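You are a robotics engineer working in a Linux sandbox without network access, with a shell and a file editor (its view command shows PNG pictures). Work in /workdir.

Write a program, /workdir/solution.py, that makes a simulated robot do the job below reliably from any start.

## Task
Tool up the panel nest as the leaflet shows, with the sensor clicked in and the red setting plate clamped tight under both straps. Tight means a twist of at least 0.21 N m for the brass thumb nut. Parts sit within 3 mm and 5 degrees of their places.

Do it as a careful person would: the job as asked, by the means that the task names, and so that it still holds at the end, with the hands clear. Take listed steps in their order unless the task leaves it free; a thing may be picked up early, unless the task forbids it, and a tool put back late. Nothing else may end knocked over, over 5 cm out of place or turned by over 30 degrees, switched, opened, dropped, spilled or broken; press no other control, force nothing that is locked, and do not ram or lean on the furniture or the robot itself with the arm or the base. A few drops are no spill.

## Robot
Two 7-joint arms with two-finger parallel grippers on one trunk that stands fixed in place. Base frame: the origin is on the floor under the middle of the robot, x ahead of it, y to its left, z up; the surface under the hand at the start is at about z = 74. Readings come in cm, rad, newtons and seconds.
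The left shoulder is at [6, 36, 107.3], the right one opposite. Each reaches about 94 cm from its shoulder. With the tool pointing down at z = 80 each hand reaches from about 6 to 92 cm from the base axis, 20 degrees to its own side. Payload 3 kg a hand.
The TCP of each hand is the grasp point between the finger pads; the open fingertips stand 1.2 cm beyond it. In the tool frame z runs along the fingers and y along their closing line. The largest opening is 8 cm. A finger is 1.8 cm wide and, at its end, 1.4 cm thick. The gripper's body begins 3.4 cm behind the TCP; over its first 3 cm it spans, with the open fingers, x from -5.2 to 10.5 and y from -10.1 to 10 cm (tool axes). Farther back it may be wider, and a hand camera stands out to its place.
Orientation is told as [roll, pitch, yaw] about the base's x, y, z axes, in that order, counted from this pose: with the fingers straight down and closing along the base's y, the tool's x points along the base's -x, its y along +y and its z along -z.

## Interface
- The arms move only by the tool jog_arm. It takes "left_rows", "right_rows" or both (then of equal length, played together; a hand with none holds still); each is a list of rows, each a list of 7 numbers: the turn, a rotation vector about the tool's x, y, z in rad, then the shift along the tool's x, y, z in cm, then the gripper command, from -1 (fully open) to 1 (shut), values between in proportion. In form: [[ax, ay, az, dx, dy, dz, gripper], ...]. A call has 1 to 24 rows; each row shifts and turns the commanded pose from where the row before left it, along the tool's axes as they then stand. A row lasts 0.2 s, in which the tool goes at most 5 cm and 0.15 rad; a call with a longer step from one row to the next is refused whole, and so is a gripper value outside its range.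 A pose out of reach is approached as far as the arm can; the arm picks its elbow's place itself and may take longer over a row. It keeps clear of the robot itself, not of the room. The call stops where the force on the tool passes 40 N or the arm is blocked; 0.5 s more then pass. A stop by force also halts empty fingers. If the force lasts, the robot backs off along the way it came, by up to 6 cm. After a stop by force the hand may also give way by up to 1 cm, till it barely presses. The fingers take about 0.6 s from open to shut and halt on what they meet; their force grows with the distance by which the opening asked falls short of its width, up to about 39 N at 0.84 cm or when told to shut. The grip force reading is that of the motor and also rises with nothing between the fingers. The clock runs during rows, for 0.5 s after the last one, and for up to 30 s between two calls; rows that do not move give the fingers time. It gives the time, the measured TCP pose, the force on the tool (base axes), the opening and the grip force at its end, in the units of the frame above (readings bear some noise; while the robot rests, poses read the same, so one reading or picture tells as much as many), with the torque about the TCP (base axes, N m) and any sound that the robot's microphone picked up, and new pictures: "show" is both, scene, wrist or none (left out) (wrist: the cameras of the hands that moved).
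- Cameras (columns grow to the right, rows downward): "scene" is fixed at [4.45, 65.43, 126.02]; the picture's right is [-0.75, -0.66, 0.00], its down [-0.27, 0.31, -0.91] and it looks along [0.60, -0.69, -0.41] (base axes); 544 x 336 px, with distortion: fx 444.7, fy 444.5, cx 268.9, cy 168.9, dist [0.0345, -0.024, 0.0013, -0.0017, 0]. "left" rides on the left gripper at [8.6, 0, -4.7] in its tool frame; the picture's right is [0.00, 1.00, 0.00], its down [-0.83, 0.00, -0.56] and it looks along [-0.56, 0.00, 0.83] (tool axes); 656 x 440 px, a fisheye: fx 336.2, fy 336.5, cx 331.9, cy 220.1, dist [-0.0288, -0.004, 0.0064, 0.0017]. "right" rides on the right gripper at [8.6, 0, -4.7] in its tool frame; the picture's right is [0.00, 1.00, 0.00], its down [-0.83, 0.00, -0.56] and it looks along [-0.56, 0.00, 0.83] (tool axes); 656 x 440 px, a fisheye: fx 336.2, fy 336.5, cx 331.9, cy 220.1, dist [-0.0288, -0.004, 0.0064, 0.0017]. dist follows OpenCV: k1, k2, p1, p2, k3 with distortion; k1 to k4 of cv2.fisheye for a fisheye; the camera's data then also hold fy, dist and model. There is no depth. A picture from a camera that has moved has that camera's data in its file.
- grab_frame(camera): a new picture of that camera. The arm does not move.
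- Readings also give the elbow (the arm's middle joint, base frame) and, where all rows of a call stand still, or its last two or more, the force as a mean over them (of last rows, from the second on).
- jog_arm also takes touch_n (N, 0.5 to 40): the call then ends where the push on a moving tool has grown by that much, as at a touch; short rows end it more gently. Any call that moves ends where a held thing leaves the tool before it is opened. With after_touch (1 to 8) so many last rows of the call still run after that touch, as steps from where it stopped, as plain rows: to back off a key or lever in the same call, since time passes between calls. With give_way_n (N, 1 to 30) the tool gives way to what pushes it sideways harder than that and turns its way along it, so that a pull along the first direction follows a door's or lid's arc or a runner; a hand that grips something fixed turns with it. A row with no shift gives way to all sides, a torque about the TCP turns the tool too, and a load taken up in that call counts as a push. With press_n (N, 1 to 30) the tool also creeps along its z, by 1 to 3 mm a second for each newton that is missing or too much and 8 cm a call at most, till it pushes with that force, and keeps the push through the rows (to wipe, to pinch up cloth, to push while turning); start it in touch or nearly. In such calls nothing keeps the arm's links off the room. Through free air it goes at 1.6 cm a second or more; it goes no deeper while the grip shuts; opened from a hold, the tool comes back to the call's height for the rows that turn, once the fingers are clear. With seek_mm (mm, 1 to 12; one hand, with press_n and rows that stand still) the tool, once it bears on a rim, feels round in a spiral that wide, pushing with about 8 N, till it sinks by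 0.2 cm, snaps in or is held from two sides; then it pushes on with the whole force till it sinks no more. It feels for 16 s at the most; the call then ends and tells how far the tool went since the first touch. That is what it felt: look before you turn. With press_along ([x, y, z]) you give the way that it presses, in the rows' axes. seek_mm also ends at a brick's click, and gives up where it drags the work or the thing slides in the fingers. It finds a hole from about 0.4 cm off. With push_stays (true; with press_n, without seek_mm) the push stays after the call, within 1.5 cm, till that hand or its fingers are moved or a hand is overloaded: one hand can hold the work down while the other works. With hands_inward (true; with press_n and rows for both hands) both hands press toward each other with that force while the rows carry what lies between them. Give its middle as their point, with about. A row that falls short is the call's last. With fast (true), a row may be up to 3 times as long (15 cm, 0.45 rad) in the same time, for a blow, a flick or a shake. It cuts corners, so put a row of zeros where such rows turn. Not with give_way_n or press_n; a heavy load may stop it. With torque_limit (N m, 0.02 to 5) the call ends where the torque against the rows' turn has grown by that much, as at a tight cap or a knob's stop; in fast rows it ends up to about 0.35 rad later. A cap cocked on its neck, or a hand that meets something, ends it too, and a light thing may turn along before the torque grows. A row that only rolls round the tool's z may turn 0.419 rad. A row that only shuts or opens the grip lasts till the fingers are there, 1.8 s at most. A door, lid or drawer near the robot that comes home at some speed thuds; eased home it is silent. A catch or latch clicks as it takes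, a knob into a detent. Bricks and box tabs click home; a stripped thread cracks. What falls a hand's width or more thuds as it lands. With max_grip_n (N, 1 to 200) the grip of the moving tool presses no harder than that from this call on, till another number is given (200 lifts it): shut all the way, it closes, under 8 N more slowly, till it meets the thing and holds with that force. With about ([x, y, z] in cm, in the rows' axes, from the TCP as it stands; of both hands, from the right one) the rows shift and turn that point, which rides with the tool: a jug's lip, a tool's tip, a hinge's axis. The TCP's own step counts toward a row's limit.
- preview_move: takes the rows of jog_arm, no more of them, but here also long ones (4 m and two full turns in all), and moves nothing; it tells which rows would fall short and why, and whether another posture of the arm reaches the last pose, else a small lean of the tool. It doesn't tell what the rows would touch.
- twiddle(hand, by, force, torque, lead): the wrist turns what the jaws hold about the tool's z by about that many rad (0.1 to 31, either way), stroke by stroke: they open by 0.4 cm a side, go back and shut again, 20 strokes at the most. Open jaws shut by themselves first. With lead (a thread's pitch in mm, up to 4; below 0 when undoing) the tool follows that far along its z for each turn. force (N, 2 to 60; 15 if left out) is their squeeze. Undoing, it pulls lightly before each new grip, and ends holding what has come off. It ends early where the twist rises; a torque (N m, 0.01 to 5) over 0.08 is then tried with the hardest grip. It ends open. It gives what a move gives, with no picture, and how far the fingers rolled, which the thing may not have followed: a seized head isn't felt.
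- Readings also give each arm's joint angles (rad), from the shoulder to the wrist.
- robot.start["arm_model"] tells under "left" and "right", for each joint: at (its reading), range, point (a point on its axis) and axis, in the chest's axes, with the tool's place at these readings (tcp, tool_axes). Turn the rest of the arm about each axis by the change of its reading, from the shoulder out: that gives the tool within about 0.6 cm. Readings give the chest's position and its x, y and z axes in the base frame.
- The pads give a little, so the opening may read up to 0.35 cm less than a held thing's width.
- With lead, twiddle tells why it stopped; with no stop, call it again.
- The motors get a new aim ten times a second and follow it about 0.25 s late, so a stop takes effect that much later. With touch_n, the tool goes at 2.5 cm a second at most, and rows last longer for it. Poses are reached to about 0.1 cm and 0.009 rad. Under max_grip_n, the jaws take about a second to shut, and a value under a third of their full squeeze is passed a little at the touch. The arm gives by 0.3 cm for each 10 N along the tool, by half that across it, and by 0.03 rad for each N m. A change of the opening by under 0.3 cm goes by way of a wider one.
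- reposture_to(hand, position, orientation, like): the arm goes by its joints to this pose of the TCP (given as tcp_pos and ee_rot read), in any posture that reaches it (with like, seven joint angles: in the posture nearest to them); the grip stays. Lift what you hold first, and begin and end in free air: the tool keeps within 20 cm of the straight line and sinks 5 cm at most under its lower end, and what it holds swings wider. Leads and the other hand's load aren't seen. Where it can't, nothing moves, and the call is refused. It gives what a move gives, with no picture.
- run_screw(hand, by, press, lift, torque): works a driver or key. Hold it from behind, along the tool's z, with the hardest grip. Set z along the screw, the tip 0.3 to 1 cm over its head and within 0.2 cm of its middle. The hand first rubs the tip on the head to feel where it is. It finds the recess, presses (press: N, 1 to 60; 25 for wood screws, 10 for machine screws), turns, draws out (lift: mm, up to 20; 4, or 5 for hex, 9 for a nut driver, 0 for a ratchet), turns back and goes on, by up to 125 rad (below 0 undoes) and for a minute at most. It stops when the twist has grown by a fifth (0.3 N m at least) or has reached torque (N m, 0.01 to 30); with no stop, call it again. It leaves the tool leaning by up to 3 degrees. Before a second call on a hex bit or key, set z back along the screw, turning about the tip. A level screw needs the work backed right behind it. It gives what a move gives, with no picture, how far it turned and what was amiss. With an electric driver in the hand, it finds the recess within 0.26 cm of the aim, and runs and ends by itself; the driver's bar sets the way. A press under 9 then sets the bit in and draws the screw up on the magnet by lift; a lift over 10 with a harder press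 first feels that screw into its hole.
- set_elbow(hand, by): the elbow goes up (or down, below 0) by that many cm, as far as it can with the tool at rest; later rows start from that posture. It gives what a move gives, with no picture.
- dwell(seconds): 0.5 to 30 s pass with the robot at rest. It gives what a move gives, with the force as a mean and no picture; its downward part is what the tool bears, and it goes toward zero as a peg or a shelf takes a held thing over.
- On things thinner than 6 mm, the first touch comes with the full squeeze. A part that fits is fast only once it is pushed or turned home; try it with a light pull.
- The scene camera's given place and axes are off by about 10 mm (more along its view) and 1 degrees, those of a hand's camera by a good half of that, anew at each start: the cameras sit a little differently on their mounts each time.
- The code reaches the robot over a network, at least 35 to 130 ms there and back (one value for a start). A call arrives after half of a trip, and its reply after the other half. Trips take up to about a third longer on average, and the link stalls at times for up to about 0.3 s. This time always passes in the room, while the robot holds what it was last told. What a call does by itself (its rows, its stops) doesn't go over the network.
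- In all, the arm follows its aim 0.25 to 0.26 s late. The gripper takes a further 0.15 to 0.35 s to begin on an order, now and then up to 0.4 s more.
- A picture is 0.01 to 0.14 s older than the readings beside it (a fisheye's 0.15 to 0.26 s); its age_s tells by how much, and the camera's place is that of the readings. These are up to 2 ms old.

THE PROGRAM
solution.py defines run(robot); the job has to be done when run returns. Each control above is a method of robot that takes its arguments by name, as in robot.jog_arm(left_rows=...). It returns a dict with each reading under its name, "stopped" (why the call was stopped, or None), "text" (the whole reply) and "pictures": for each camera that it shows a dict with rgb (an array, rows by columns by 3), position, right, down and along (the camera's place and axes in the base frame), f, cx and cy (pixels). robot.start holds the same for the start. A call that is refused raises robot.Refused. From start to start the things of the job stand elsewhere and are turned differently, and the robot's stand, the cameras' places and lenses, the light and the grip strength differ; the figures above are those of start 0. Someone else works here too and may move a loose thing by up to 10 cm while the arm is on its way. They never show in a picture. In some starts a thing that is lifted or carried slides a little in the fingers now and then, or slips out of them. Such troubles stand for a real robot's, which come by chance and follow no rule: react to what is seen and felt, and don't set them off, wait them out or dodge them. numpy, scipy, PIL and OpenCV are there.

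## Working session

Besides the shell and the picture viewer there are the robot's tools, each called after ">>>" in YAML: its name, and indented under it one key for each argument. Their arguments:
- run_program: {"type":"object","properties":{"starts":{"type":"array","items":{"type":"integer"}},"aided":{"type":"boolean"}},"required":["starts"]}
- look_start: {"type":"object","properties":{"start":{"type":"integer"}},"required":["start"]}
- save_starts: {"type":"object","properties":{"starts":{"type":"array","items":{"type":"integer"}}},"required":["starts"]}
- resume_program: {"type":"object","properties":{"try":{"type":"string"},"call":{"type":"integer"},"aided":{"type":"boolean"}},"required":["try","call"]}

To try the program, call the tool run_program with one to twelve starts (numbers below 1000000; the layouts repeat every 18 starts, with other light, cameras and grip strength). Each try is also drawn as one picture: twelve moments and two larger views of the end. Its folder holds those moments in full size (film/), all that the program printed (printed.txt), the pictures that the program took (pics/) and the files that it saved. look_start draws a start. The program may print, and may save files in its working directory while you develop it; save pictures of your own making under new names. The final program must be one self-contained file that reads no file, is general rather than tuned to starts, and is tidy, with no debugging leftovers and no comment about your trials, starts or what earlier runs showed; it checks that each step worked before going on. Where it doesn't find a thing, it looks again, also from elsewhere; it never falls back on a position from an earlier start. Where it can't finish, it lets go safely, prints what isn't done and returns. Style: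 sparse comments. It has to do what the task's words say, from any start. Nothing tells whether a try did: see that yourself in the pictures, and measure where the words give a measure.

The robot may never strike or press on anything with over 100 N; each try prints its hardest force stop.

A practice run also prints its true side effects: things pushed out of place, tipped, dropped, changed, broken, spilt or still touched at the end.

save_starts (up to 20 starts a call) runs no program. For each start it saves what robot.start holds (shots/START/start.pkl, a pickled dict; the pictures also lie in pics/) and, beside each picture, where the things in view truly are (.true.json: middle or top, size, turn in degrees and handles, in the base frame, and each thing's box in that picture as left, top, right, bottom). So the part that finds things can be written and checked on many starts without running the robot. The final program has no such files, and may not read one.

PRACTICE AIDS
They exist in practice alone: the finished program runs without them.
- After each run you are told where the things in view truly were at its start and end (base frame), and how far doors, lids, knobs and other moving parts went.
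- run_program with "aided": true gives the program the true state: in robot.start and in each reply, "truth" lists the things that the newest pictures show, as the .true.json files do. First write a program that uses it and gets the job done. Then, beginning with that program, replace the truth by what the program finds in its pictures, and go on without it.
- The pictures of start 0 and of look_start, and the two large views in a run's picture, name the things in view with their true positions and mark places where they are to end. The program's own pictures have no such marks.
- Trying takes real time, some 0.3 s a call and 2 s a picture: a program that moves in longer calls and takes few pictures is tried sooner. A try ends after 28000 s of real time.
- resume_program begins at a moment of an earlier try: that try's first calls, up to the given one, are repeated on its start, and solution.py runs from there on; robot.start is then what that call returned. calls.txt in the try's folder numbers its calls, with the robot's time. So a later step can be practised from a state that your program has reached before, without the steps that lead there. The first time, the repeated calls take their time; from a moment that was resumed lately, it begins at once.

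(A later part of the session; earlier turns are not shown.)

```bash
mkdir -p /workdir/src; cd /workdir; cat > src/a_geom.py <<'E'
"""Tools up the panel nest: sensor, shoes, locators, setting plate, risers, straps, thumb nuts.

Lengths are in cm, angles in rad, poses are 4 x 4 matrices in the base frame.
"""
from dataclasses import dataclass, field
from itertools import combinations, product

import cv2
import numpy as np
from scipy import ndimage
from scipy.optimize import least_squares
from scipy.spatial import ConvexHull
from scipy.spatial.transform import Rotation

PI = np.pi
X, Y, Z = np.eye(3)
DOWN = np.diag([-1.0, 1.0, -1.0])


class Trouble(Exception):
    """A step did not work out."""


# ---------------------------------------------------------------- geometry

def norm(v):
    return np.linalg.norm(v, axis=-1)


def unit(v):
    v = np.asarray(v, float)
    return v / (norm(v)[..., None] + 1e-12)


def turn(vector):
    return cv2.Rodrigues(np.asarray(vector, float))[0]


def turn_of(R):
    return Rotation.from_matrix(R[:3, :3]).as_rotvec()


def angle(a, b):
    return np.arccos(np.clip(unit(a) @ unit(b), -1, 1))


def swing(a, b):
    """The shortest rotation vector that takes direction a to direction b."""
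    axis = np.cross(a, b)
    if norm(axis) < 1e-7:
        axis = np.cross(a, X if abs(a[0]) < 0.9 else Y)
    return unit(axis) * angle(a, b)


def wrap(a):
    return (a + PI) % (2 * PI) - PI


def pose(R=None, p=(0, 0, 0)):
    T = np.eye(4)
    if R is not None:
        T[:3, :3] = R[:3, :3]
    T[:3, 3] = p
    return T


def inv(T):
    return pose(T[:3, :3].T, -T[:3, 3] @ T[:3, :3])


def apply(T, points):
    return np.asarray(points, float) @ T[:3, :3].T + T[:3, 3]


def shifted(T, by):
    return pose(T, T[:3, 3] + by)


def turned(T, vector, about):
    R = turn(vector)
    return pose(R, about - R @ about) @ T


def heading(T):
    return np.arctan2(T[1, 0], T[0, 0])


def circle(radius, z, at=(0, 0), n=40):
    a = np.arange(n) * 2 * PI / n
    return np.c_[at[0] + radius * np.cos(a), at[1] + radius * np.sin(a), np.full(n, z)]


E
cat > src/c_cam.py <<'E'
# ---------------------------------------------------------------- cameras

CAMERA_MOUNT = pose(np.array([[0, -0.8271, -0.562], [1, 0, 0], [0, -0.562, 0.8271]]), (8.6, 0, -4.7))


class View:
    """A picture of a hand's fisheye camera, with the hand's pose at that moment."""

    def __init__(self, arm, picture):
        self.arm, self.tool, self.opening = arm, arm.T, arm.opening
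        self.rgb = np.ascontiguousarray(picture["rgb"], np.uint8)
        self.focal = np.array([picture["f"], picture.get("fy", picture["f"])])
        self.middle = np.array([picture["cx"], picture["cy"]])
        self.lens = np.r_[np.asarray(picture["dist"], float)[3::-1], 1.0]

    @property
    def T(self):
        return self.tool @ self.arm.mount

    @property
    def eye(self):
        return self.T[:3, 3]

    def project(self, points):
        q = apply(inv(self.T), points)
        r = np.hypot(q[..., 0], q[..., 1]) + 1e-12
        t = np.minimum(np.arctan2(r, q[..., 2]), 1.6)
        return q[..., :2] * (t * np.polyval(self.lens, t * t) / r)[..., None] * self.focal + self.middle

    def rays(self, pixels):
        xy = (np.asarray(pixels, float) - self.middle) / self.focal
        t = d = norm(xy) + 1e-12
        for _ in range(6):
            t = d / np.polyval(self.lens, t * t)
        local = np.concatenate([xy * (np.sin(t) / d)[..., None], np.cos(t)[..., None]], -1)
        return local @ self.T[:3, :3].T

    def on_level(self, pixels, z):
        rays = self.rays(pixels)
        return self.eye + rays * ((z - self.eye[2]) / np.minimum(rays[..., 2], -1e-3))[..., None]


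def sample(image, pixels, method=cv2.INTER_LINEAR):
    pixels = np.asarray(pixels, np.float32)
    if pixels.ndim == 2:
        return sample(image, pixels[None], method)[0]
    return cv2.remap(image, pixels[..., 0], pixels[..., 1], method)


def peak_offset(before, top, after):
    return np.clip(0.5 * (before - after) / np.minimum(before - 2 * top + after, -1e-9), -1, 1)


def find_rings(view, middle, span, step):
    """Middles of the bright rings that lie on the level of `middle`, within `span` of it."""
    ticks = np.arange(-span, span, step)
    grid = np.stack([*np.meshgrid(ticks, ticks, indexing="ij"), np.zeros((len(ticks),) * 2)], -1) + middle
    grey = sample(view.rgb, view.project(grid), cv2.INTER_CUBIC).mean(-1).astype(np.float32)
    n = int(round(1.1 / step))
    r = np.hypot(*np.mgrid[-n:n + 1, -n:n + 1]) * step
    match = np.max([cv2.matchTemplate(grey, np.exp(-((r - r0) / 0.13) ** 2).astype(np.float32),
                                      cv2.TM_CCOEFF_NORMED) for r0 in (0.45, 0.55, 0.67)], 0)
    contrast = (ndimage.maximum_filter(grey, 2 * n) - ndimage.uniform_filter(grey, 2 * n))[n:-n, n:-n]
    tops = (match == ndimage.maximum_filter(match, n)) & (match > 0.6) & (contrast > 15)
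    i, j = np.nonzero(tops[1:-1, 1:-1])
    i, j = i + 1, j + 1
    rings = grid[i + n, j + n]
    rings[:, 0] += step * peak_offset(match[i - 1, j], match[i, j], match[i + 1, j])
    rings[:, 1] += step * peak_offset(match[i, j - 1], match[i, j], match[i, j + 1])
    return rings


def match_holes(rings, facing=0.0):
    """Pairs rings with the nest's holes: (hole numbers, their rings, the nest's pose), or None."""
    seen = rings[:, 0] + 1j * rings[:, 1]
    holes = NEST_HOLES[:, 0] + 1j * NEST_HOLES[:, 1]
    best = None
    for middle, other, hole in product(seen, seen, holes[1:5]):
        factor = (other - middle) / hole
        if abs(abs(factor) - 1) > 0.15 or abs(wrap(np.angle(factor) - facing)) > PI / 2:
            continue
        gaps = abs(middle + factor * holes[:, None] - seen)
        found = np.nonzero(gaps.min(1) < 0.35)[0]
        score = len(found) - gaps.min(1)[found].mean()
        if len(found) >= 9 and (best is None or score > best[0]):
            T = pose(turn(Z * np.angle(factor)), (middle.real, middle.imag, rings[0, 2]))
            best = score, found, rings[gaps.argmin(1)[found]], T
    return best and best[1:]


def calibrate(views, arms, nest):
    """Fits the nest's pose and both cameras' mounts to the holes; gives the pose and each arm's view count."""
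    sightings = []
    for view in views:
        match = match_holes(find_rings(view, nest[:3, 3], 11, 0.06), heading(nest))
        if match:
            sightings.append((view, NEST_HOLES[match[0]], view.project(match[1])))
    if not sightings:
        raise Trouble("the nest's holes were not seen")

    def unpack(x):
        for arm, e in zip(arms, x[4:].reshape(-1, 6)):
            arm.mount = CAMERA_MOUNT @ pose(turn(e[3:] / 50), e[:3])
        return pose(turn(Z * x[3]), x[:3])

    def misses(x):
        T = unpack(x)
        return np.concatenate([(view.project(apply(T, holes)) - pixels).ravel()
                               for view, holes, pixels in sightings] + [0.1 * x[4:]])

    first = np.r_[nest[:3, 3], heading(nest), np.zeros(6 * len(arms))]
    fit = least_squares(misses, first, loss="soft_l1", f_scale=0.3)
    return unpack(fit.x), [sum(s[0].arm is arm for s in sightings) for arm in arms]


E
cat > dev/tmp_arm.py <<'E'
NEST_HOLES = np.array([(0, 0, 0)] + [(a * x, b * y, 0) for x, y in ((2.0, 3.4), (3.43, 6.62), (5.12, 4.93))
                                     for a, b in product((1, -1), repeat=2)])

def tool_pose(p, yaw=0.0, pitch=0.0):
    return pose(turn(Z * yaw) @ turn(Y * pitch) @ DOWN, p)

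def lean_and_yaw(T):
    lean = swing(-Z, T[:3, 2])
    return lean, heading(turn(-lean) @ T[:3, :3] @ DOWN)

def between(A, B, spin, fractions):
    (lean_a, yaw), (lean_b, _) = lean_and_yaw(A), lean_and_yaw(B)
    return [pose(turn(lean_a + f * (lean_b - lean_a)) @ turn(Z * (yaw + f * spin)) @ DOWN,
                 A[:3, 3] + f * (B[:3, 3] - A[:3, 3])) for f in fractions]

class Arm:
    def __init__(self, robot, side):
        self.robot, self.side = robot, side
        self.outward = 1 if side == "left" else -1
        self.mount = CAMERA_MOUNT
        model = robot.start["arm_model"][side]
        chest = pose(np.array(robot.start["chest axes"], float).T, robot.start["chest position"])
        self.zero, self.limits = np.array(model["at"]), np.array(model["range"])
        self.pivots, self.axes = apply(chest, model["point"]), unit(np.array(model["axis"]) @ chest[:3, :3].T)
        self.zero_tool = chest @ pose(np.array(model["tool_axes"], float).T, model["tcp"])
        self.read(robot.start)
        self.aim, self.grip = self.T, -1.0

    def read(self, reply):
        def get(name):
            return np.array(reply[f"{self.side}_{name}"], float)
        self.T = pose(Rotation.from_euler("xyz", get("ee_rot")).as_matrix() @ DOWN, get("tcp_pos"))
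        self.force, self.moment, self.joints = get("force"), get("moment"), get("joint angles")
        self.opening = float(get("opening"))
        return reply

    def chain(self, joints):
        R, p, pivots, axes = np.eye(3), np.zeros(3), [], []
        for pivot, axis, change in zip(self.pivots, self.axes, joints - self.zero):
            pivots.append(R @ pivot + p)
            axes.append(R @ axis)
            R = R @ turn(axis * change)
            p = pivots[-1] - R @ pivot
        return pose(R, p) @ self.zero_tool, np.array(pivots), np.array(axes)

    def follow(self, joints, poses):
        margin = np.inf
        for T in poses:
            for _ in range(8):
                now, pivots, axes = self.chain(joints)
                miss = np.r_[(T[:3, 3] - now[:3, 3]) / 40, cv2.Rodrigues(T[:3, :3] @ now[:3, :3].T)[0].ravel()]
                if norm(miss) < 0.004:
                    break
                J = np.c_[np.cross(axes, now[:3, 3] - pivots) / 40, axes].T
                joints = joints + J.T @ np.linalg.solve(J @ J.T + 0.002 * np.eye(6), miss)
            else:
                return joints, -1.0
        return joints, min((joints - self.limits[:, 0]).min(), (self.limits[:, 1] - joints).min())

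    def move(self, T, look=False):
        short = wrap(lean_and_yaw(T)[1] - lean_and_yaw(self.aim)[1])
        opts = [(self.follow(self.joints, between(self.aim, T, s, np.linspace(0, 1, 12)[1:])), s) for s in (short, short - np.sign(short) * 2 * PI)]
        (q, m), spin = opts[0] if opts[0][0][1] > 0.15 else max(opts, key=lambda o: o[0][1])
        n = int(max(norm(T[:3, 3] - self.aim[:3, 3]) / 4.8, (abs(spin) + norm(lean_and_yaw(T)[0] - lean_and_yaw(self.aim)[0])) / 0.145)) + 1
        rows = []
        for P in between(self.aim, T, spin, np.arange(1, n + 1) / n):
            D = inv(self.aim) @ P; self.aim = P
            rows.append([*map(float, turn_of(D)), *map(float, D[:3, 3]), self.grip])
        if look: rows += [[0.0] * 6 + [self.grip]] * 3
        for i in range(0, len(rows), 24):
            kw = dict(show='wrist') if look and i + 24 >= len(rows) else {}
            r = self.read(self.robot.jog_arm(**{self.side + '_rows': rows[i:i + 24]}, **kw))
            if r['stopped']: print(r['stopped']); self.aim = self.T; raise Trouble('stop')
        LOG.append((self.side, T, self.T, q, self.joints, look))
        for t in r.get('truth', []): TRUTH[(t['name'], round(t['centre'][0]), round(t['centre'][1]))] = t
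        if look:
            v = View(self, r['pictures'][self.side]); v.truth = r.get('truth'); v.pic = r['pictures'][self.side]
            return v
LOG = []; TRUTH = {}
def viewpoint(target, distance, yaw, pitch=0.0, sight=(0, 0)):
    T = tool_pose((0, 0, 0), yaw, pitch)
    return shifted(T, target - apply(T @ CAMERA_MOUNT, unit([*sight, 1]) * distance))

def run(robot):
    import pickle
    arms = L, R = Arm(robot, 'left'), Arm(robot, 'right')
    park = {L: tool_pose((42, 44, 102), 0, .2), R: tool_pose((42, -48, 102), 0, .2)}
    views = [a.move(park[a], True) for a in arms]
    for a, pts in ((L, ((68, 40), (68, 12), (42, 14))), (R, ((68, -46), (68, -18), (42, -18)))):
        for x, y in pts: views.append(a.move(tool_pose((x, y, 102), 0, .2), True))
    R.move(park[R])
    ms = [m for m in (match_holes(find_rings(v, np.array([64, -3, 75.9]), 26, 0.1)) for v in views) if m]
    nest = max(ms, key=lambda m: len(m[0]))[2]
    for a in arms:
        for yaw, pitch, d, sight in ((0, -0.3, 19, (0, 0)), (-1.0, 0.15, 19, (.2, -.1)), (1.2, 0.3, 18, (-.2, -.1)), (2.6, 0.2, 20, (0, -.2))):
            views.append(a.move(viewpoint(nest[:3, 3], d, -yaw * a.outward, pitch, sight), True))
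        a.move(park[a])
    nest, counts = calibrate(views, arms, nest)
    print(len(ms), counts, nest[:3, 3].round(2), round(heading(nest), 3))
    close = []
    try:
        things = sorted(TRUTH.values(), key=lambda t: -t['centre'][1])
        for a in arms:
            for t in things:
                c = np.array(t['centre'])
                if (c[1] > 0) != (a is L): continue
                yaw = heading(nest)
                a.move(shifted(a.aim, Z * max(0, 90 - a.aim[2, 3])))
                T = viewpoint(c, 16, yaw, 0, (0.45, -0.3)); a.move(pose(T, (*T[:2, 3], 90)))
                close.append((t, [a.move(T, True), a.move(viewpoint(c, 17, yaw, 0, (-0.45, 0)), True)]))
            a.move(shifted(a.aim, Z * 8)); a.move(park[a])
    except Trouble: pass
    pk = lambda v: dict(side=v.arm.side, tool=v.tool, opening=v.opening, pic=v.pic, truth=v.truth)
    pickle.dump(dict(views=[pk(v) for v in views], close=[(t, [pk(v) for v in vs]) for t, vs in close], nest=nest, mounts={a.side: a.mount for a in arms}, log=LOG), open('data.pkl', 'wb'))
E
cat src/a_geom.py src/c_cam.py dev/tmp_arm.py > solution.py; python3 -c "
exec(open('solution.py').read())
for s in ((16,(0.45,-0.3)),(17,(-0.45,0))): print(viewpoint(np.array([0,0,75.]),s[0],0,0,s[1])[:3,3])
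for yaw, pitch, d, sight in ((0, -0.3, 19, (0, 0)), (-1.0, 0.15, 19, (.2, -.1)), (1.2, 0.3, 18, (-.2, -.1)), (2.6, 0.2, 20, (0, -.2))): print(viewpoint(np.array([0,0,75.9]),d,yaw,pitch,sight)[:3,3])
"
```

```text
[ 4.18272422 -6.33311276 84.3130675 ]
[-0.11249806  6.97619951 83.12225471]
[-5.24031475  0.         85.8088449 ]
[-2.33095539 -3.23335461 87.48999941]
[-2.05368016  4.41312506 86.17973588]
[-3.02720899  1.82115868 89.18813158]
```

>>> run_program:
  starts: [0,4,8,11,13,14,15,16]
  aided: true

```text
start 0: the program ran to its end; ended at 173 s after 87 calls; force stops 0; side effects: none; picture: runs/007_start0/film.png
truly, at the start (base frame, cm): lifter shoe middle [56.4, 22.0, 75.2], turned 165.0 degrees; corner locator middle [66.3, 16.2, 75.4], turned -98.0 degrees; lifter shoe middle [53.2, 16.9, 75.2], turned 135.0 degrees; corner locator middle [59.7, 9.9, 75.4], turned 85.0 degrees; lifter shoe middle [49.8, -3.2, 75.2], turned 96.0 degrees; corner locator middle [88.9, 22.6, 75.4], turned 1.0 degrees; lifter shoe middle [81.1, 7.6, 75.2], turned -16.0 degrees; corner locator middle [52.1, 2.0, 75.4], turned 167.0 degrees; setting plate middle [74.4, -35.2, 75.7], turned -6.0 degrees; clamp riser middle [64.3, -27.8, 75.1], turned -135.0 degrees; strap clamp middle [51.4, -15.2, 74.5], turned -16.0 degrees; clamp riser middle [77.3, -6.8, 75.1], turned 163.0 degrees; strap clamp middle [60.5, -44.4, 74.5], turned 13.0 degrees; gloss sensor middle [75.1, 40.3, 75.0], turned -154.0 degrees; brass thumb nut middle [78.8, -21.2, 74.9], turned 123.0 degrees; brass thumb nut middle [78.3, -44.5, 74.9], turned -71.0 degrees
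truly, at the end (base frame, cm): lifter shoe middle [56.4, 22.0, 75.2], turned 165.0 degrees; corner locator middle [66.3, 16.2, 75.4], turned -98.0 degrees; lifter shoe middle [53.2, 16.9, 75.2], turned 135.0 degrees; corner locator middle [59.7, 9.9, 75.4], turned 85.0 degrees; lifter shoe middle [49.8, -3.2, 75.2], turned 96.0 degrees; corner locator middle [88.9, 22.6, 75.4], turned 1.0 degrees; lifter shoe middle [81.1, 7.6, 75.2], turned -16.0 degrees; corner locator middle [52.1, 2.0, 75.4], turned 167.0 degrees; setting plate middle [74.4, -35.2, 75.7], turned -6.0 degrees; clamp riser middle [64.3, -27.8, 75.1], turned -135.0 degrees; strap clamp middle [51.4, -15.2, 74.5], turned -16.0 degrees; clamp riser middle [77.3, -6.8, 75.1], turned 163.0 degrees; strap clamp middle [60.5, -44.4, 74.5], turned 13.0 degrees; gloss sensor middle [75.1, 40.3, 75.0], turned -154.0 degrees; brass thumb nut middle [78.8, -21.2, 74.9], turned 123.0 degrees; brass thumb nut middle [78.3, -44.5, 74.9], turned -71.0 degrees
7 [7, 8] [64.98 -5.01 76.07] 0.0

start 4: the program ran to its end; ended at 184 s after 91 calls; force stops 0; side effects: none; picture: runs/007_start4/film.png
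truly, at the start (base frame, cm): lifter shoe middle [51.9, 21.0, 75.2], turned 56.0 degrees; corner locator middle [69.3, 48.4, 75.4], turned -119.0 degrees; lifter shoe middle [77.9, 23.0, 75.2], turned -124.0 degrees; corner locator middle [77.1, 7.4, 75.4], turned 131.0 degrees; lifter shoe middle [52.8, -3.3, 75.2], turned -39.0 degrees; corner locator middle [58.2, 34.2, 75.4], turned 17.0 degrees; lifter shoe middle [70.8, 45.6, 75.1], turned 165.0 degrees; corner locator middle [75.4, -4.0, 75.4], turned 83.0 degrees; setting plate middle [47.4, -18.6, 75.7], turned 74.0 degrees; clamp riser middle [75.1, -14.0, 75.1], turned -121.0 degrees; strap clamp middle [84.2, -41.0, 74.5], turned -73.0 degrees; clamp riser middle [49.2, 1.7, 75.1], turned 38.0 degrees; strap clamp middle [66.6, -23.4, 74.5], turned 112.0 degrees; gloss sensor middle [49.2, 11.6, 75.0], turned 173.0 degrees; brass thumb nut middle [58.1, -37.4, 74.9], turned -146.0 degrees; brass thumb nut middle [58.7, -23.7, 74.9], turned 14.0 degrees
truly, at the end (base frame, cm): lifter shoe middle [51.9, 21.0, 75.2], turned 56.0 degrees; corner locator middle [69.3, 48.4, 75.4], turned -119.0 degrees; lifter shoe middle [77.9, 23.0, 75.2], turned -124.0 degrees; corner locator middle [77.1, 7.4, 75.4], turned 131.0 degrees; lifter shoe middle [52.8, -3.3, 75.2], turned -39.0 degrees; corner locator middle [58.2, 34.2, 75.4], turned 17.0 degrees; lifter shoe middle [70.8, 45.6, 75.1], turned 165.0 degrees; corner locator middle [75.4, -4.0, 75.4], turned 83.0 degrees; setting plate middle [47.4, -18.6, 75.7], turned 74.0 degrees; clamp riser middle [75.1, -14.0, 75.1], turned -121.0 degrees; strap clamp middle [84.2, -41.0, 74.5], turned -73.0 degrees; clamp riser middle [49.2, 1.7, 75.1], turned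 38.0 degrees; strap clamp middle [66.6, -23.4, 74.5], turned 112.0 degrees; gloss sensor middle [49.2, 11.6, 75.0], turned 173.0 degrees; brass thumb nut middle [58.1, -37.4, 74.9], turned -146.0 degrees; brass thumb nut middle [58.7, -23.7, 74.9], turned 14.0 degrees
6 [8, 6] [6.5e+01 1.0e-02 7.6e+01] 0.001

start 8: the program ran to its end; ended at 177 s after 91 calls; force stops 0; side effects: none; picture: runs/007_start8/film.png
truly, at the start (base frame, cm): lifter shoe middle [54.4, 35.6, 75.2], turned -101.0 degrees; corner locator middle [61.3, 9.6, 75.4], turned 3.0 degrees; lifter shoe middle [71.0, 0.3, 75.2], turned 4.0 degrees; corner locator middle [74.7, 22.3, 75.4], turned -103.0 degrees; lifter shoe middle [60.6, 13.5, 75.2], turned -55.0 degrees; corner locator middle [52.1, 6.9, 75.4], turned -27.0 degrees; lifter shoe middle [49.5, 11.8, 75.2], turned 64.0 degrees; corner locator middle [61.1, 28.2, 75.4], turned -25.0 degrees; setting plate middle [75.5, -61.4, 75.7], turned -154.0 degrees; clamp riser middle [58.0, -40.9, 75.1], turned -161.0 degrees; strap clamp middle [48.2, -24.1, 74.5], turned -54.0 degrees; clamp riser middle [59.8, -51.4, 75.1], turned 149.0 degrees; strap clamp middle [61.7, -27.9, 74.5], turned 51.0 degrees; gloss sensor middle [67.7, 4.4, 75.0], turned 6.0 degrees; brass thumb nut middle [63.6, -37.2, 74.9], turned -96.0 degrees; brass thumb nut middle [88.8, -30.3, 74.9], turned 38.0 degrees
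truly, at the end (base frame, cm): lifter shoe middle [54.4, 35.6, 75.2], turned -101.0 degrees; corner locator middle [61.3, 9.6, 75.4], turned 3.0 degrees; lifter shoe middle [71.0, 0.3, 75.2], turned 4.0 degrees; corner locator middle [74.7, 22.3, 75.4], turned -103.0 degrees; lifter shoe middle [60.6, 13.5, 75.2], turned -55.0 degrees; corner locator middle [52.1, 6.9, 75.4], turned -27.0 degrees; lifter shoe middle [49.5, 11.8, 75.2], turned 64.0 degrees; corner locator middle [61.1, 28.2, 75.4], turned -25.0 degrees; setting plate middle [75.5, -61.4, 75.7], turned -154.0 degrees; clamp riser middle [58.0, -40.9, 75.1], turned -161.0 degrees; strap clamp middle [48.2, -24.1, 74.5], turned -54.0 degrees; clamp riser middle [59.8, -51.4, 75.1], turned 149.0 degrees; strap clamp middle [61.7, -27.9, 74.5], turned 51.0 degrees; gloss sensor middle [67.7, 4.4, 75.0], turned 6.0 degrees; brass thumb nut middle [63.6, -37.2, 74.9], turned -96.0 degrees; brass thumb nut middle [88.8, -30.3, 74.9], turned 38.0 degrees
7 [7, 8] [60.   -9.98 76.07] -0.0

start 11: the program ran to its end; ended at 165 s after 87 calls; force stops 0; side effects: none; picture: runs/007_start11/film.png
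truly, at the start (base frame, cm): lifter shoe middle [55.5, 36.1, 75.2], turned 33.0 degrees; corner locator middle [61.9, 18.0, 74.8], turned -70.0 degrees; lifter shoe middle [87.7, 38.9, 75.2], turned -29.0 degrees; corner locator middle [49.7, 15.3, 75.4], turned 92.0 degrees; lifter shoe middle [80.3, 7.7, 75.2], turned -174.0 degrees; corner locator middle [80.0, -0.5, 75.4], turned 32.0 degrees; lifter shoe middle [58.9, -9.6, 75.2], turned -39.0 degrees; corner locator middle [84.9, -4.3, 75.4], turned 143.0 degrees; setting plate middle [80.2, -25.4, 75.7], turned -174.0 degrees; clamp riser middle [57.2, -4.1, 75.1], turned 107.0 degrees; strap clamp middle [74.2, -36.0, 74.5], turned 30.0 degrees; clamp riser middle [59.2, -18.4, 75.1], turned -37.0 degrees; strap clamp middle [64.8, -46.8, 74.5], turned 11.0 degrees; gloss sensor middle [83.8, 26.9, 75.0], turned 114.0 degrees; brass thumb nut middle [60.4, -35.9, 74.9], turned -19.0 degrees; brass thumb nut middle [92.1, -33.6, 74.9], turned -66.0 degrees
truly, at the end (base frame, cm): lifter shoe middle [55.5, 36.1, 75.2], turned 33.0 degrees; corner locator middle [61.9, 18.0, 74.8], turned -70.0 degrees; lifter shoe middle [87.7, 38.9, 75.2], turned -29.0 degrees; corner locator middle [49.7, 15.3, 75.4], turned 92.0 degrees; lifter shoe middle [80.3, 7.7, 75.2], turned -174.0 degrees; corner locator middle [80.0, -0.5, 75.4], turned 32.0 degrees; lifter shoe middle [58.9, -9.6, 75.2], turned -39.0 degrees; corner locator middle [84.9, -4.3, 75.4], turned 143.0 degrees; setting plate middle [80.2, -25.4, 75.7], turned -174.0 degrees; clamp riser middle [57.2, -4.1, 75.1], turned 107.0 degrees; strap clamp middle [74.2, -36.0, 74.5], turned 30.0 degrees; clamp riser middle [59.2, -18.4, 75.1], turned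 -37.0 degrees; strap clamp middle [64.8, -46.8, 74.5], turned 11.0 degrees; gloss sensor middle [83.8, 26.9, 75.0], turned 114.0 degrees; brass thumb nut middle [60.4, -35.9, 74.9], turned -19.0 degrees; brass thumb nut middle [92.1, -33.6, 74.9], turned -66.0 degrees
7 [7, 8] [70.01 -5.03 75.96] -0.0

start 13: the program ran to its end; ended at 177 s after 87 calls; force stops 0; side effects: none; picture: runs/007_start13/film.png
truly, at the start (base frame, cm): lifter shoe middle [51.0, 26.9, 75.2], turned 132.0 degrees; corner locator middle [75.0, 45.6, 75.7], turned 80.0 degrees; lifter shoe middle [60.1, 30.0, 75.2], turned 103.0 degrees; corner locator middle [51.3, 46.9, 75.4], turned 77.0 degrees; lifter shoe middle [78.6, 38.3, 75.1], turned -173.0 degrees; corner locator middle [80.1, 30.3, 75.4], turned 10.0 degrees; lifter shoe middle [89.7, 31.5, 75.2], turned -87.0 degrees; corner locator middle [79.7, 16.4, 75.4], turned -88.0 degrees; setting plate middle [75.1, -12.6, 75.7], turned 62.0 degrees; clamp riser middle [56.1, -28.4, 75.1], turned 180.0 degrees; strap clamp middle [90.1, -24.1, 74.5], turned -124.0 degrees; clamp riser middle [55.1, -11.6, 75.1], turned 124.0 degrees; strap clamp middle [54.7, -37.3, 74.5], turned 17.0 degrees; gloss sensor middle [80.2, 7.3, 75.0], turned -164.0 degrees; brass thumb nut middle [67.3, -47.8, 74.9], turned 132.0 degrees; brass thumb nut middle [84.1, -32.6, 74.9], turned 172.0 degrees
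truly, at the end (base frame, cm): lifter shoe middle [51.0, 26.9, 75.2], turned 132.0 degrees; corner locator middle [75.0, 45.6, 75.7], turned 80.0 degrees; lifter shoe middle [60.1, 30.0, 75.2], turned 103.0 degrees; corner locator middle [51.3, 46.9, 75.4], turned 77.0 degrees; lifter shoe middle [78.6, 38.3, 75.1], turned -173.0 degrees; corner locator middle [80.1, 30.3, 75.4], turned 10.0 degrees; lifter shoe middle [89.7, 31.5, 75.2], turned -87.0 degrees; corner locator middle [79.7, 16.4, 75.4], turned -88.0 degrees; setting plate middle [75.1, -12.6, 75.7], turned 62.0 degrees; clamp riser middle [56.1, -28.4, 75.1], turned 180.0 degrees; strap clamp middle [90.1, -24.1, 74.5], turned -124.0 degrees; clamp riser middle [55.1, -11.6, 75.1], turned 124.0 degrees; strap clamp middle [54.7, -37.3, 74.5], turned 17.0 degrees; gloss sensor middle [80.2, 7.3, 75.0], turned -164.0 degrees; brass thumb nut middle [67.3, -47.8, 74.9], turned 132.0 degrees; brass thumb nut middle [84.1, -32.6, 74.9], turned 172.0 degrees
6 [8, 6] [65.01  5.01 75.97] 0.0

start 14: the program ran to its end; ended at 49 s after 25 calls; force stops 1, the hardest at 55 N; side effects: none; picture: runs/007_start14/film.png
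truly, at the start (base frame, cm): lifter shoe middle [41.1, 14.1, 75.2], turned 1.0 degrees; corner locator middle [41.3, -1.1, 75.4], turned -152.0 degrees; lifter shoe middle [72.8, 4.8, 75.2], turned 80.0 degrees; corner locator middle [81.1, 16.7, 75.4], turned 65.0 degrees; lifter shoe middle [52.2, 6.0, 75.2], turned -48.0 degrees; corner locator middle [49.1, -11.3, 75.4], turned 123.0 degrees; lifter shoe middle [68.9, -3.7, 75.1], turned -178.0 degrees; corner locator middle [72.7, -2.3, 75.4], turned 88.0 degrees; setting plate middle [67.9, -34.9, 75.7], turned -93.0 degrees; clamp riser middle [68.5, -61.6, 75.1], turned 32.0 degrees; strap clamp middle [71.9, -53.5, 74.5], turned -109.0 degrees; clamp riser middle [44.2, -23.1, 75.1], turned 1.0 degrees; strap clamp middle [51.4, -42.7, 74.5], turned -176.0 degrees; gloss sensor middle [50.5, -16.4, 75.0], turned -6.0 degrees; brass thumb nut middle [42.6, -14.3, 74.9], turned 18.0 degrees; brass thumb nut middle [48.9, -49.6, 74.9], turned 37.0 degrees
truly, at the end (base frame, cm): lifter shoe middle [41.1, 14.1, 75.2], turned 1.0 degrees; corner locator middle [41.3, -1.1, 75.4], turned -152.0 degrees; lifter shoe middle [72.8, 4.8, 75.2], turned 80.0 degrees; corner locator middle [81.1, 16.7, 75.4], turned 65.0 degrees; lifter shoe middle [52.2, 6.0, 75.2], turned -48.0 degrees; corner locator middle [49.1, -11.3, 75.4], turned 123.0 degrees; lifter shoe middle [68.9, -3.7, 75.1], turned -178.0 degrees; corner locator middle [72.7, -2.3, 75.4], turned 88.0 degrees; setting plate middle [67.9, -34.9, 75.7], turned -93.0 degrees; clamp riser middle [68.5, -61.6, 75.1], turned 32.0 degrees; strap clamp middle [71.9, -53.5, 74.5], turned -109.0 degrees; clamp riser middle [44.2, -23.1, 75.1], turned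 1.0 degrees; strap clamp middle [51.4, -42.7, 74.5], turned -176.0 degrees; gloss sensor middle [50.5, -16.4, 75.0], turned -6.0 degrees; brass thumb nut middle [42.6, -14.3, 74.9], turned 18.0 degrees; brass thumb nut middle [48.9, -49.6, 74.9], turned 37.0 degrees
6 [6, 8] [ 60.02 -14.99  76.01] 0.0
stopped in row 7 (right hand): the force on the tool passed its limit at 55 N (the readings are from after the stop) (hand on the other arm); the commanded pose is now the measured one

start 15: the program ran to its end; ended at 171 s after 87 calls; force stops 0; side effects: none; picture: runs/007_start15/film.png
truly, at the start (base frame, cm): lifter shoe middle [67.3, 45.5, 75.1], turned 173.0 degrees; corner locator middle [62.1, 44.9, 75.4], turned -159.0 degrees; lifter shoe middle [49.6, 18.8, 75.2], turned 146.0 degrees; corner locator middle [42.5, 35.6, 75.4], turned 90.0 degrees; lifter shoe middle [69.8, 13.4, 74.8], turned 103.0 degrees; corner locator middle [75.0, 11.7, 75.4], turned -156.0 degrees; lifter shoe middle [51.0, 27.4, 75.1], turned -127.0 degrees; corner locator middle [45.1, 14.5, 75.4], turned -40.0 degrees; setting plate middle [66.2, -34.0, 75.7], turned -11.0 degrees; clamp riser middle [44.2, -35.0, 75.1], turned 13.0 degrees; strap clamp middle [52.0, -16.6, 74.5], turned -27.0 degrees; clamp riser middle [51.8, -22.1, 75.1], turned 42.0 degrees; strap clamp middle [73.4, -6.7, 74.5], turned -47.0 degrees; gloss sensor middle [71.6, 2.0, 75.0], turned -147.0 degrees; brass thumb nut middle [70.4, -20.5, 74.9], turned 33.0 degrees; brass thumb nut middle [74.2, -48.7, 74.9], turned 57.0 degrees
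truly, at the end (base frame, cm): lifter shoe middle [67.3, 45.5, 75.1], turned 173.0 degrees; corner locator middle [62.1, 44.9, 75.4], turned -159.0 degrees; lifter shoe middle [49.6, 18.8, 75.2], turned 146.0 degrees; corner locator middle [42.5, 35.6, 75.4], turned 90.0 degrees; lifter shoe middle [69.8, 13.4, 74.8], turned 103.0 degrees; corner locator middle [75.0, 11.7, 75.4], turned -156.0 degrees; lifter shoe middle [51.0, 27.4, 75.1], turned -127.0 degrees; corner locator middle [45.1, 14.5, 75.4], turned -40.0 degrees; setting plate middle [66.7, -27.2, 75.7], turned -5.0 degrees; clamp riser middle [44.2, -35.0, 75.1], turned 13.0 degrees; strap clamp middle [52.0, -16.6, 74.5], turned -27.0 degrees; clamp riser middle [51.8, -22.1, 75.1], turned 42.0 degrees; strap clamp middle [73.4, -6.7, 74.5], turned -47.0 degrees; gloss sensor middle [71.6, 2.0, 75.0], turned -147.0 degrees; brass thumb nut middle [70.4, -20.5, 74.9], turned 33.0 degrees; brass thumb nut middle [74.2, -48.7, 74.9], turned 57.0 degrees
7 [8, 7] [60.01 -0.   76.02] -0.0

start 16: the program ran to its end; ended at 188 s after 87 calls; force stops 0; side effects: none; picture: runs/007_start16/film.png
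truly, at the start (base frame, cm): lifter shoe middle [51.6, 3.9, 75.1], turned 12.0 degrees; corner locator middle [72.3, 2.1, 75.4], turned -75.0 degrees; lifter shoe middle [56.7, 39.5, 75.2], turned -154.0 degrees; corner locator middle [71.3, 20.6, 75.4], turned -117.0 degrees; lifter shoe middle [72.6, 9.5, 75.2], turned 87.0 degrees; corner locator middle [61.8, 23.8, 75.5], turned -16.0 degrees; lifter shoe middle [69.0, -7.3, 75.2], turned 26.0 degrees; corner locator middle [38.6, 14.7, 75.4], turned -80.0 degrees; setting plate middle [59.6, -31.8, 75.7], turned 112.0 degrees; clamp riser middle [48.7, -11.8, 75.1], turned -52.0 degrees; strap clamp middle [77.6, -42.6, 74.5], turned -74.0 degrees; clamp riser middle [67.9, -47.8, 75.1], turned -82.0 degrees; strap clamp middle [54.7, -46.3, 74.5], turned -151.0 degrees; gloss sensor middle [79.7, 8.2, 75.0], turned -158.0 degrees; brass thumb nut middle [69.8, -28.3, 74.9], turned 15.0 degrees; brass thumb nut middle [45.2, -28.5, 74.9], turned -95.0 degrees
truly, at the end (base frame, cm): lifter shoe middle [51.6, 3.9, 75.1], turned 12.0 degrees; corner locator middle [72.3, 2.1, 75.4], turned -75.0 degrees; lifter shoe middle [56.7, 39.5, 75.2], turned -154.0 degrees; corner locator middle [71.3, 20.6, 75.4], turned -117.0 degrees; lifter shoe middle [72.6, 9.5, 75.2], turned 87.0 degrees; corner locator middle [61.8, 23.8, 75.5], turned -16.0 degrees; lifter shoe middle [69.0, -7.3, 75.2], turned 26.0 degrees; corner locator middle [38.6, 14.7, 75.4], turned -80.0 degrees; setting plate middle [59.6, -31.8, 75.7], turned 112.0 degrees; clamp riser middle [48.7, -11.8, 75.1], turned -52.0 degrees; strap clamp middle [77.6, -42.6, 74.5], turned -74.0 degrees; clamp riser middle [67.9, -47.8, 75.1], turned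 -82.0 degrees; strap clamp middle [54.7, -46.3, 74.5], turned -151.0 degrees; gloss sensor middle [79.7, 8.2, 75.0], turned -158.0 degrees; brass thumb nut middle [69.8, -28.3, 74.9], turned 15.0 degrees; brass thumb nut middle [45.2, -28.5, 74.9], turned -95.0 degrees
7 [7, 8] [ 59.99 -10.02  76.03] -0.0
```

```bash
cd /workdir; cat > dev/load.py <<'E'
import pickle, glob, sys, time
for f in sorted(glob.glob('/workdir/src/[a-y]_*.py')): exec(compile(open(f).read(), f, 'exec'))
np.set_printoptions(precision=3, suppress=True, linewidth=200)
class FA:
    def __init__(s, side, mount): s.side, s.mount = side, mount
def mkview(d, arms):
    a = arms[d['side']]; a.T, a.opening = d['tool'], d['opening']
    v = View(a, d['pic']); v.truth = d.get('truth'); return v
def load(s):
    D = pickle.load(open(f'/workdir/runs/007_start{s}/data.pkl', 'rb'))
    arms = {k: FA(k, m) for k, m in D['mounts'].items()}
    D['views'] = [mkview(d, arms) for d in D['views']]
    D['close'] = [(t, [mkview(d, arms) for d in vs]) for t, vs in D['close']]
    D['arms'] = arms
    return D
STARTS = [0, 4, 8, 11, 13, 14, 15, 16]
def save(rows, f='/workdir/pics/a.png'):
    R = []
    for r in rows:
        h = max(i.shape[0] for i in r); R.append(np.hstack([cv2.copyMakeBorder(np.ascontiguousarray(i), 0, h - i.shape[0], 0, 3, 0) for i in r]))
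    w = max(i.shape[1] for i in R); cv2.imwrite(f, np.vstack([cv2.copyMakeBorder(i, 0, 3, 0, w - i.shape[1], 0) for i in R])[..., ::-1])
E
python3 -c "
exec(open('dev/load.py').read())
E=[];Q=[]; ims=[]
for s in STARTS:
    D=load(s)
    for side,T,M,q,j,look in D['log']:
        if look: E.append(np.r_[M[:3,3]-T[:3,3],turn_of(M@inv(T))])
        Q.append(q-j)
    print(s,'q3 range',[ (min(l[4][2] for l in D['log'] if l[0]==k),max(l[4][2] for l in D['log'] if l[0]==k)) for k in ('left','right')])
    N=D['nest']; v=D['views'][3]; v2=D['views'][4]
    xs=np.arange(-8,32,.125); ys=np.arange(-26,46,.125)
    G=np.stack([*np.meshgrid(xs,ys,indexing='ij'),np.zeros((len(xs),len(ys)))],-1)
    a=sample(v.rgb,v.project(apply(N,G+[0,0,-2]))); b=sample(v2.rgb,v2.project(apply(N,G+[0,0,-.55])))
    a[xs<12]=b[xs<12]
    for x in range(-5,32,5):
        for y in range(-25,46,5): cv2.circle(a,(int((y+26)*8),int((x+8)*8)),1,(255,0,0),-1)
    ims.append(a)
E=np.array(E);Q=np.array(Q); print(E.mean(0),E.std(0),abs(E).max(0)); print(Q.std(0),abs(Q).max(0))
save([ims[0:3],ims[3:6],ims[6:]])
"
```

```text
0 q3 range [(np.float64(-0.192), np.float64(2.023)), (np.float64(-0.234), np.float64(0.691))]
4 q3 range [(np.float64(-0.147), np.float64(0.703)), (np.float64(-2.196), np.float64(0.445))]
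8 q3 range [(np.float64(-1.045), np.float64(1.311)), (np.float64(-0.237), np.float64(0.728))]
11 q3 range [(np.float64(-0.126), np.float64(0.454)), (np.float64(-0.695), np.float64(0.147))]
13 q3 range [(np.float64(-0.15), np.float64(0.531)), (np.float64(-0.393), np.float64(0.419))]
14 q3 range [(np.float64(-0.384), np.float64(-0.002)), (np.float64(-0.674), np.float64(0.314))]
15 q3 range [(np.float64(-0.182), np.float64(1.051)), (np.float64(-0.325), np.float64(0.581))]
16 q3 range [(np.float64(-2.023), np.float64(0.565)), (np.float64(-0.278), np.float64(0.618))]
[-3.948 -1.945  0.327 -0.015 -0.029  0.129] [ 6.535 10.22   2.088  0.046  0.09   0.363] [33.469 60.116 15.257  0.272  0.397  3.105]
[0.628 0.486 0.372 0.98  0.559 0.61  0.815] [11.405  6.742  6.532 15.677 10.934  7.765 16.18 ]
```

View /workdir/pics/a.png

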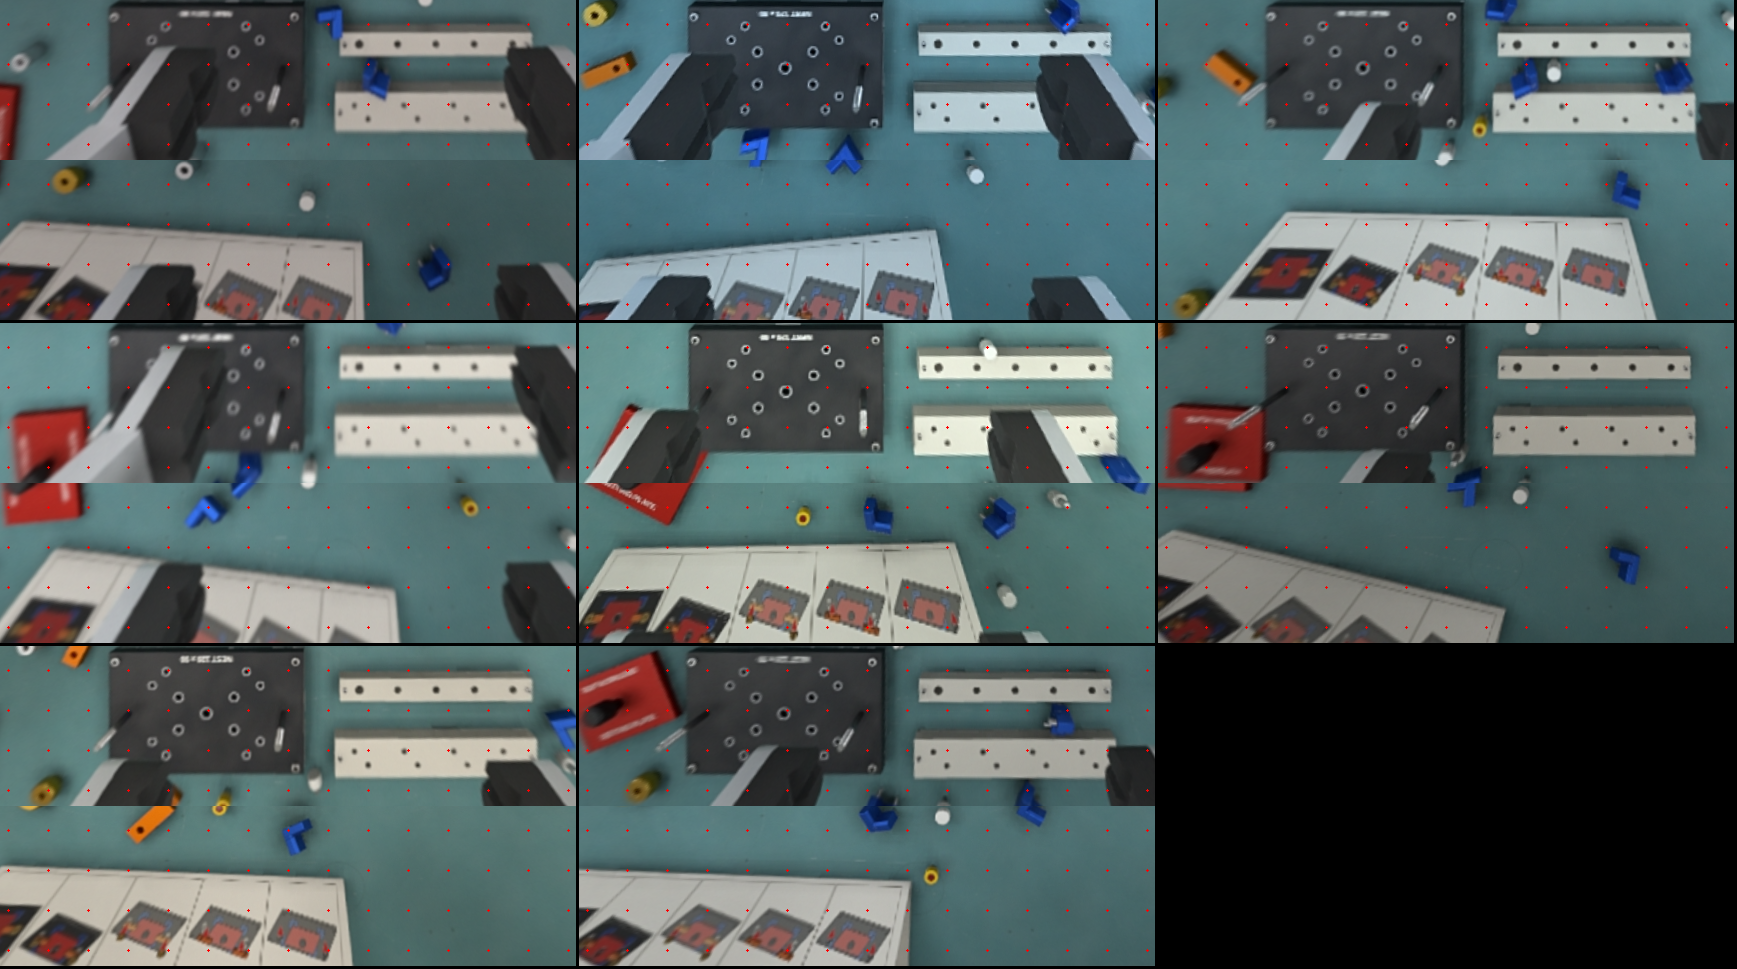

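```bash
cd /workdir; python3 -c "
exec(open('dev/load.py').read())
E=[];Q=[]
for s in STARTS:
    D=load(s); bad=set()
    for i,(side,T,M,q,j,look) in enumerate(D['log']):
        e=np.r_[M[:3,3]-T[:3,3],turn_of(M@inv(T))]
        if side in bad: continue
        if norm(e[:3])>.5 or norm(e[3:])>.03:
            print(s,i,side,T[:3,3],e,'\n    pred',q,'act',j); bad.add(side)
        else:
            Q.append(q-j)
            if look: E.append(e)
E=np.array(E);Q=np.array(Q); print(E.mean(0),E.std(0),abs(E).max(0)); print(Q.std(0),abs(Q).max(0))
D=load(13)
for i,(side,T,M,q,j,look) in enumerate(D['log'][:24]): print(i,side,np.r_[M[:3,3]-T[:3,3],turn_of(M@inv(T))])
"
```

```text
0 11 left [68.962 -7.179 86.18 ] [-0.242  0.109  0.11  -0.021 -0.081  0.297] 
    pred [ 0.59   1.307  0.172  0.463 -0.293  1.608 -0.323] act [ 0.597  1.325  0.147  0.429 -0.258  1.613 -0.227]
4 44 left [81.286  1.069 90.   ] [-2.026  1.221 -0.39  -0.     0.002  0.006] 
    pred [ 0.261  1.1    0.361  0.831 -0.342  1.244  0.55 ] act [ 0.325  1.318  0.44   0.426 -0.428  1.436  0.508]
4 54 right [100.986  -7.931  90.   ] [-17.436 -12.279   3.64   -0.003   0.056  -0.004] 
    pred [ 0.168  1.31   0.243  0.308 -0.225  1.578  0.24 ] act [ 0.122  1.178  0.241  0.543 -0.213  1.491  0.25 ]
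8 11 left [ 64.834 -12.168  86.18 ] [-0.164  0.208  0.16  -0.022 -0.065  0.239] 
    pred [ 0.671  1.306  0.168  0.464 -0.27   1.618 -0.245] act [ 0.67   1.302  0.159  0.469 -0.255  1.613 -0.202]
8 70 right [ 92.982 -36.634  90.   ] [-6.412  2.854 -0.04  -0.002 -0.003 -0.008] 
    pred [-0.062  1.282  0.329  0.467 -0.319  1.409  0.086] act [-0.084  1.237  0.351  0.557 -0.34   1.375  0.11 ]
11 11 left [74.559 -6.751 86.18 ] [-0.569  0.891  1.06  -0.068 -0.218  1.792] 
    pred [ 0.507  1.291  0.107  0.49  -0.045  1.424  0.948] act [ 0.501  1.33   0.113  0.421 -0.019  1.436  1.133]
11 14 right [64.824 -4.884 85.809] [-4.574 -8.776  3.321 -0.002  0.103 -0.002] 
    pred [ 0.506  0.553 -0.02   1.955 -0.347  0.388  0.796] act [ 0.351  0.316  0.04   2.217 -0.213  0.436  0.574]
13 0 left [ 42.  44. 102.] [ 0.23   0.21   0.41   0.     0.001 -0.002] 
    pred [-0.045 -0.375 -0.15   2.564 -0.098  1.148 -0.13 ] act [-0.049 -0.37  -0.15   2.55  -0.099  1.157 -0.136]
13 62 right [ 79.283 -18.933  90.   ] [ 0.237 -0.527 -0.01  -0.004  0.001 -0.002] 
    pred [ 0.05   0.852  0.262  1.247 -0.224  1.07   0.334] act [ 0.037  0.862  0.276  1.234 -0.239  1.08   0.335]
14 11 left [ 64.477 -18.293  86.18 ] [-0.637  0.843  0.77  -0.073 -0.223  1.309] 
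    pred [0.736 1.276 0.017 0.512 0.004 1.455 0.741] act [ 0.738  1.319 -0.007  0.435  0.04   1.482  0.855]
14 14 right [ 54.742 -16.426  85.809] [ -4.632 -11.294   5.821   0.002   0.178   0.   ] 
    pred [ 0.372  0.265 -0.043  2.457 -0.566  0.16   0.88 ] act [ 0.147 -0.061  0.04   2.644 -0.044  0.438  0.225]
16 11 left [ 64.516 -12.661  86.18 ] [-0.116  0.141  0.19  -0.027 -0.082  0.299] 
    pred [ 0.654  1.311  0.258  0.462 -0.353  1.625 -0.223] act [ 0.654  1.283  0.222  0.51  -0.305  1.588 -0.12 ]
[-0.029 -0.035 -0.028 -0.     0.    -0.   ] [0.104 0.115 0.086 0.002 0.002 0.003] [0.344 0.36  0.29  0.005 0.005 0.009]
[0.016 0.006 0.018 0.009 0.013 0.005 0.009] [0.1   0.043 0.111 0.114 0.113 0.036 0.034]
0 left [ 0.23   0.21   0.41   0.     0.001 -0.002]
1 right [-0.1   -0.19  -0.05  -0.     0.001  0.002]
2 left [ 0.02  -0.1    0.04   0.     0.001 -0.002]
3 left [ 0.32  -0.17   0.31   0.     0.001 -0.002]
4 left [ 0.17  -0.05   0.24   0.     0.001 -0.002]
5 right [ 0.     0.23  -0.18  -0.     0.001  0.002]
6 right [ 0.11   0.36  -0.16   0.    -0.001  0.002]
7 right [ 0.22   0.2   -0.09   0.    -0.001  0.002]
8 right [-0.14  -0.17   0.04   0.    -0.001  0.002]
9 left [ 0.239 -0.196 -0.059 -0.002  0.005  0.   ]
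10 left [ 0.069 -0.052 -0.03  -0.001 -0.002  0.   ]
11 left [ 0.024 -0.029  0.03  -0.002 -0.001 -0.001]
12 left [ 0.046 -0.195 -0.118  0.004  0.001  0.004]
13 left [-0.07  -0.18   0.3    0.    -0.005  0.009]
14 right [-0.071 -0.016 -0.019 -0.002 -0.002 -0.001]
15 right [-0.08  -0.122  0.07   0.002 -0.002  0.002]
16 right [ 0.033 -0.069 -0.02  -0.003  0.004 -0.005]
17 right [-0.064 -0.047  0.082 -0.005 -0.001 -0.004]
18 right [-0.23  -0.15  -0.1    0.002  0.001 -0.007]
19 left [-0.04  -0.28   0.18   0.002 -0.003  0.003]
20 left [ 0.057 -0.327  0.05  -0.     0.002  0.006]
21 left [ 0.167 -0.117 -0.093  0.    -0.002  0.005]
22 left [ 0.023 -0.036  0.228  0.    -0.002  0.005]
23 left [-0.087 -0.156 -0.12   0.    -0.003  0.005]
```

```bash
cd /workdir; python3 -c "
exec(open('dev/load.py').read())
rows=[]
for s in STARTS:
    D=load(s); row=[]
    print(s,[np.median(v.rgb[40:300].reshape(-1,3),0) for v in D['views'][:2]+D['views'][3:4]+D['views'][10:11]])
    for t,vs in sorted(D['close'],key=lambda c:c[0]['name']):
        v=vs[1]; u=v.project(np.array(t['centre']))
        if t['name']=='setting plate': continue
        row.append(cv2.getRectSubPix(v.rgb,(110,110),tuple(map(float,np.clip(u,0,[650,430])))))
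    if row: rows.append(row[:16])
save(rows)
"
```

```text
0 [array([ 77., 104., 108.]), array([ 75., 105., 109.]), array([67., 91., 93.]), array([61., 76., 75.])]
4 [array([ 90., 142., 158.]), array([ 92., 131., 139.]), array([ 71., 114., 127.]), array([55., 77., 90.])]
8 [array([ 93., 135., 142.]), array([107., 144., 143.]), array([ 82., 121., 126.]), array([64., 90., 91.])]
11 [array([116., 153., 159.]), array([109., 143., 137.]), array([ 96., 131., 133.]), array([80., 79., 80.])]
13 [array([108., 151., 149.]), array([110., 143., 136.]), array([ 84., 119., 116.]), array([ 88., 112., 108.])]
14 [array([ 89., 122., 124.]), array([ 87., 121., 123.]), array([64., 90., 91.]), array([56., 56., 57.])]
15 [array([ 99., 134., 132.]), array([103., 136., 128.]), array([ 87., 117., 114.]), array([74., 89., 86.])]
16 [array([ 77., 108., 112.]), array([ 86., 116., 110.]), array([ 79., 111., 113.]), array([63., 79., 81.])]
```

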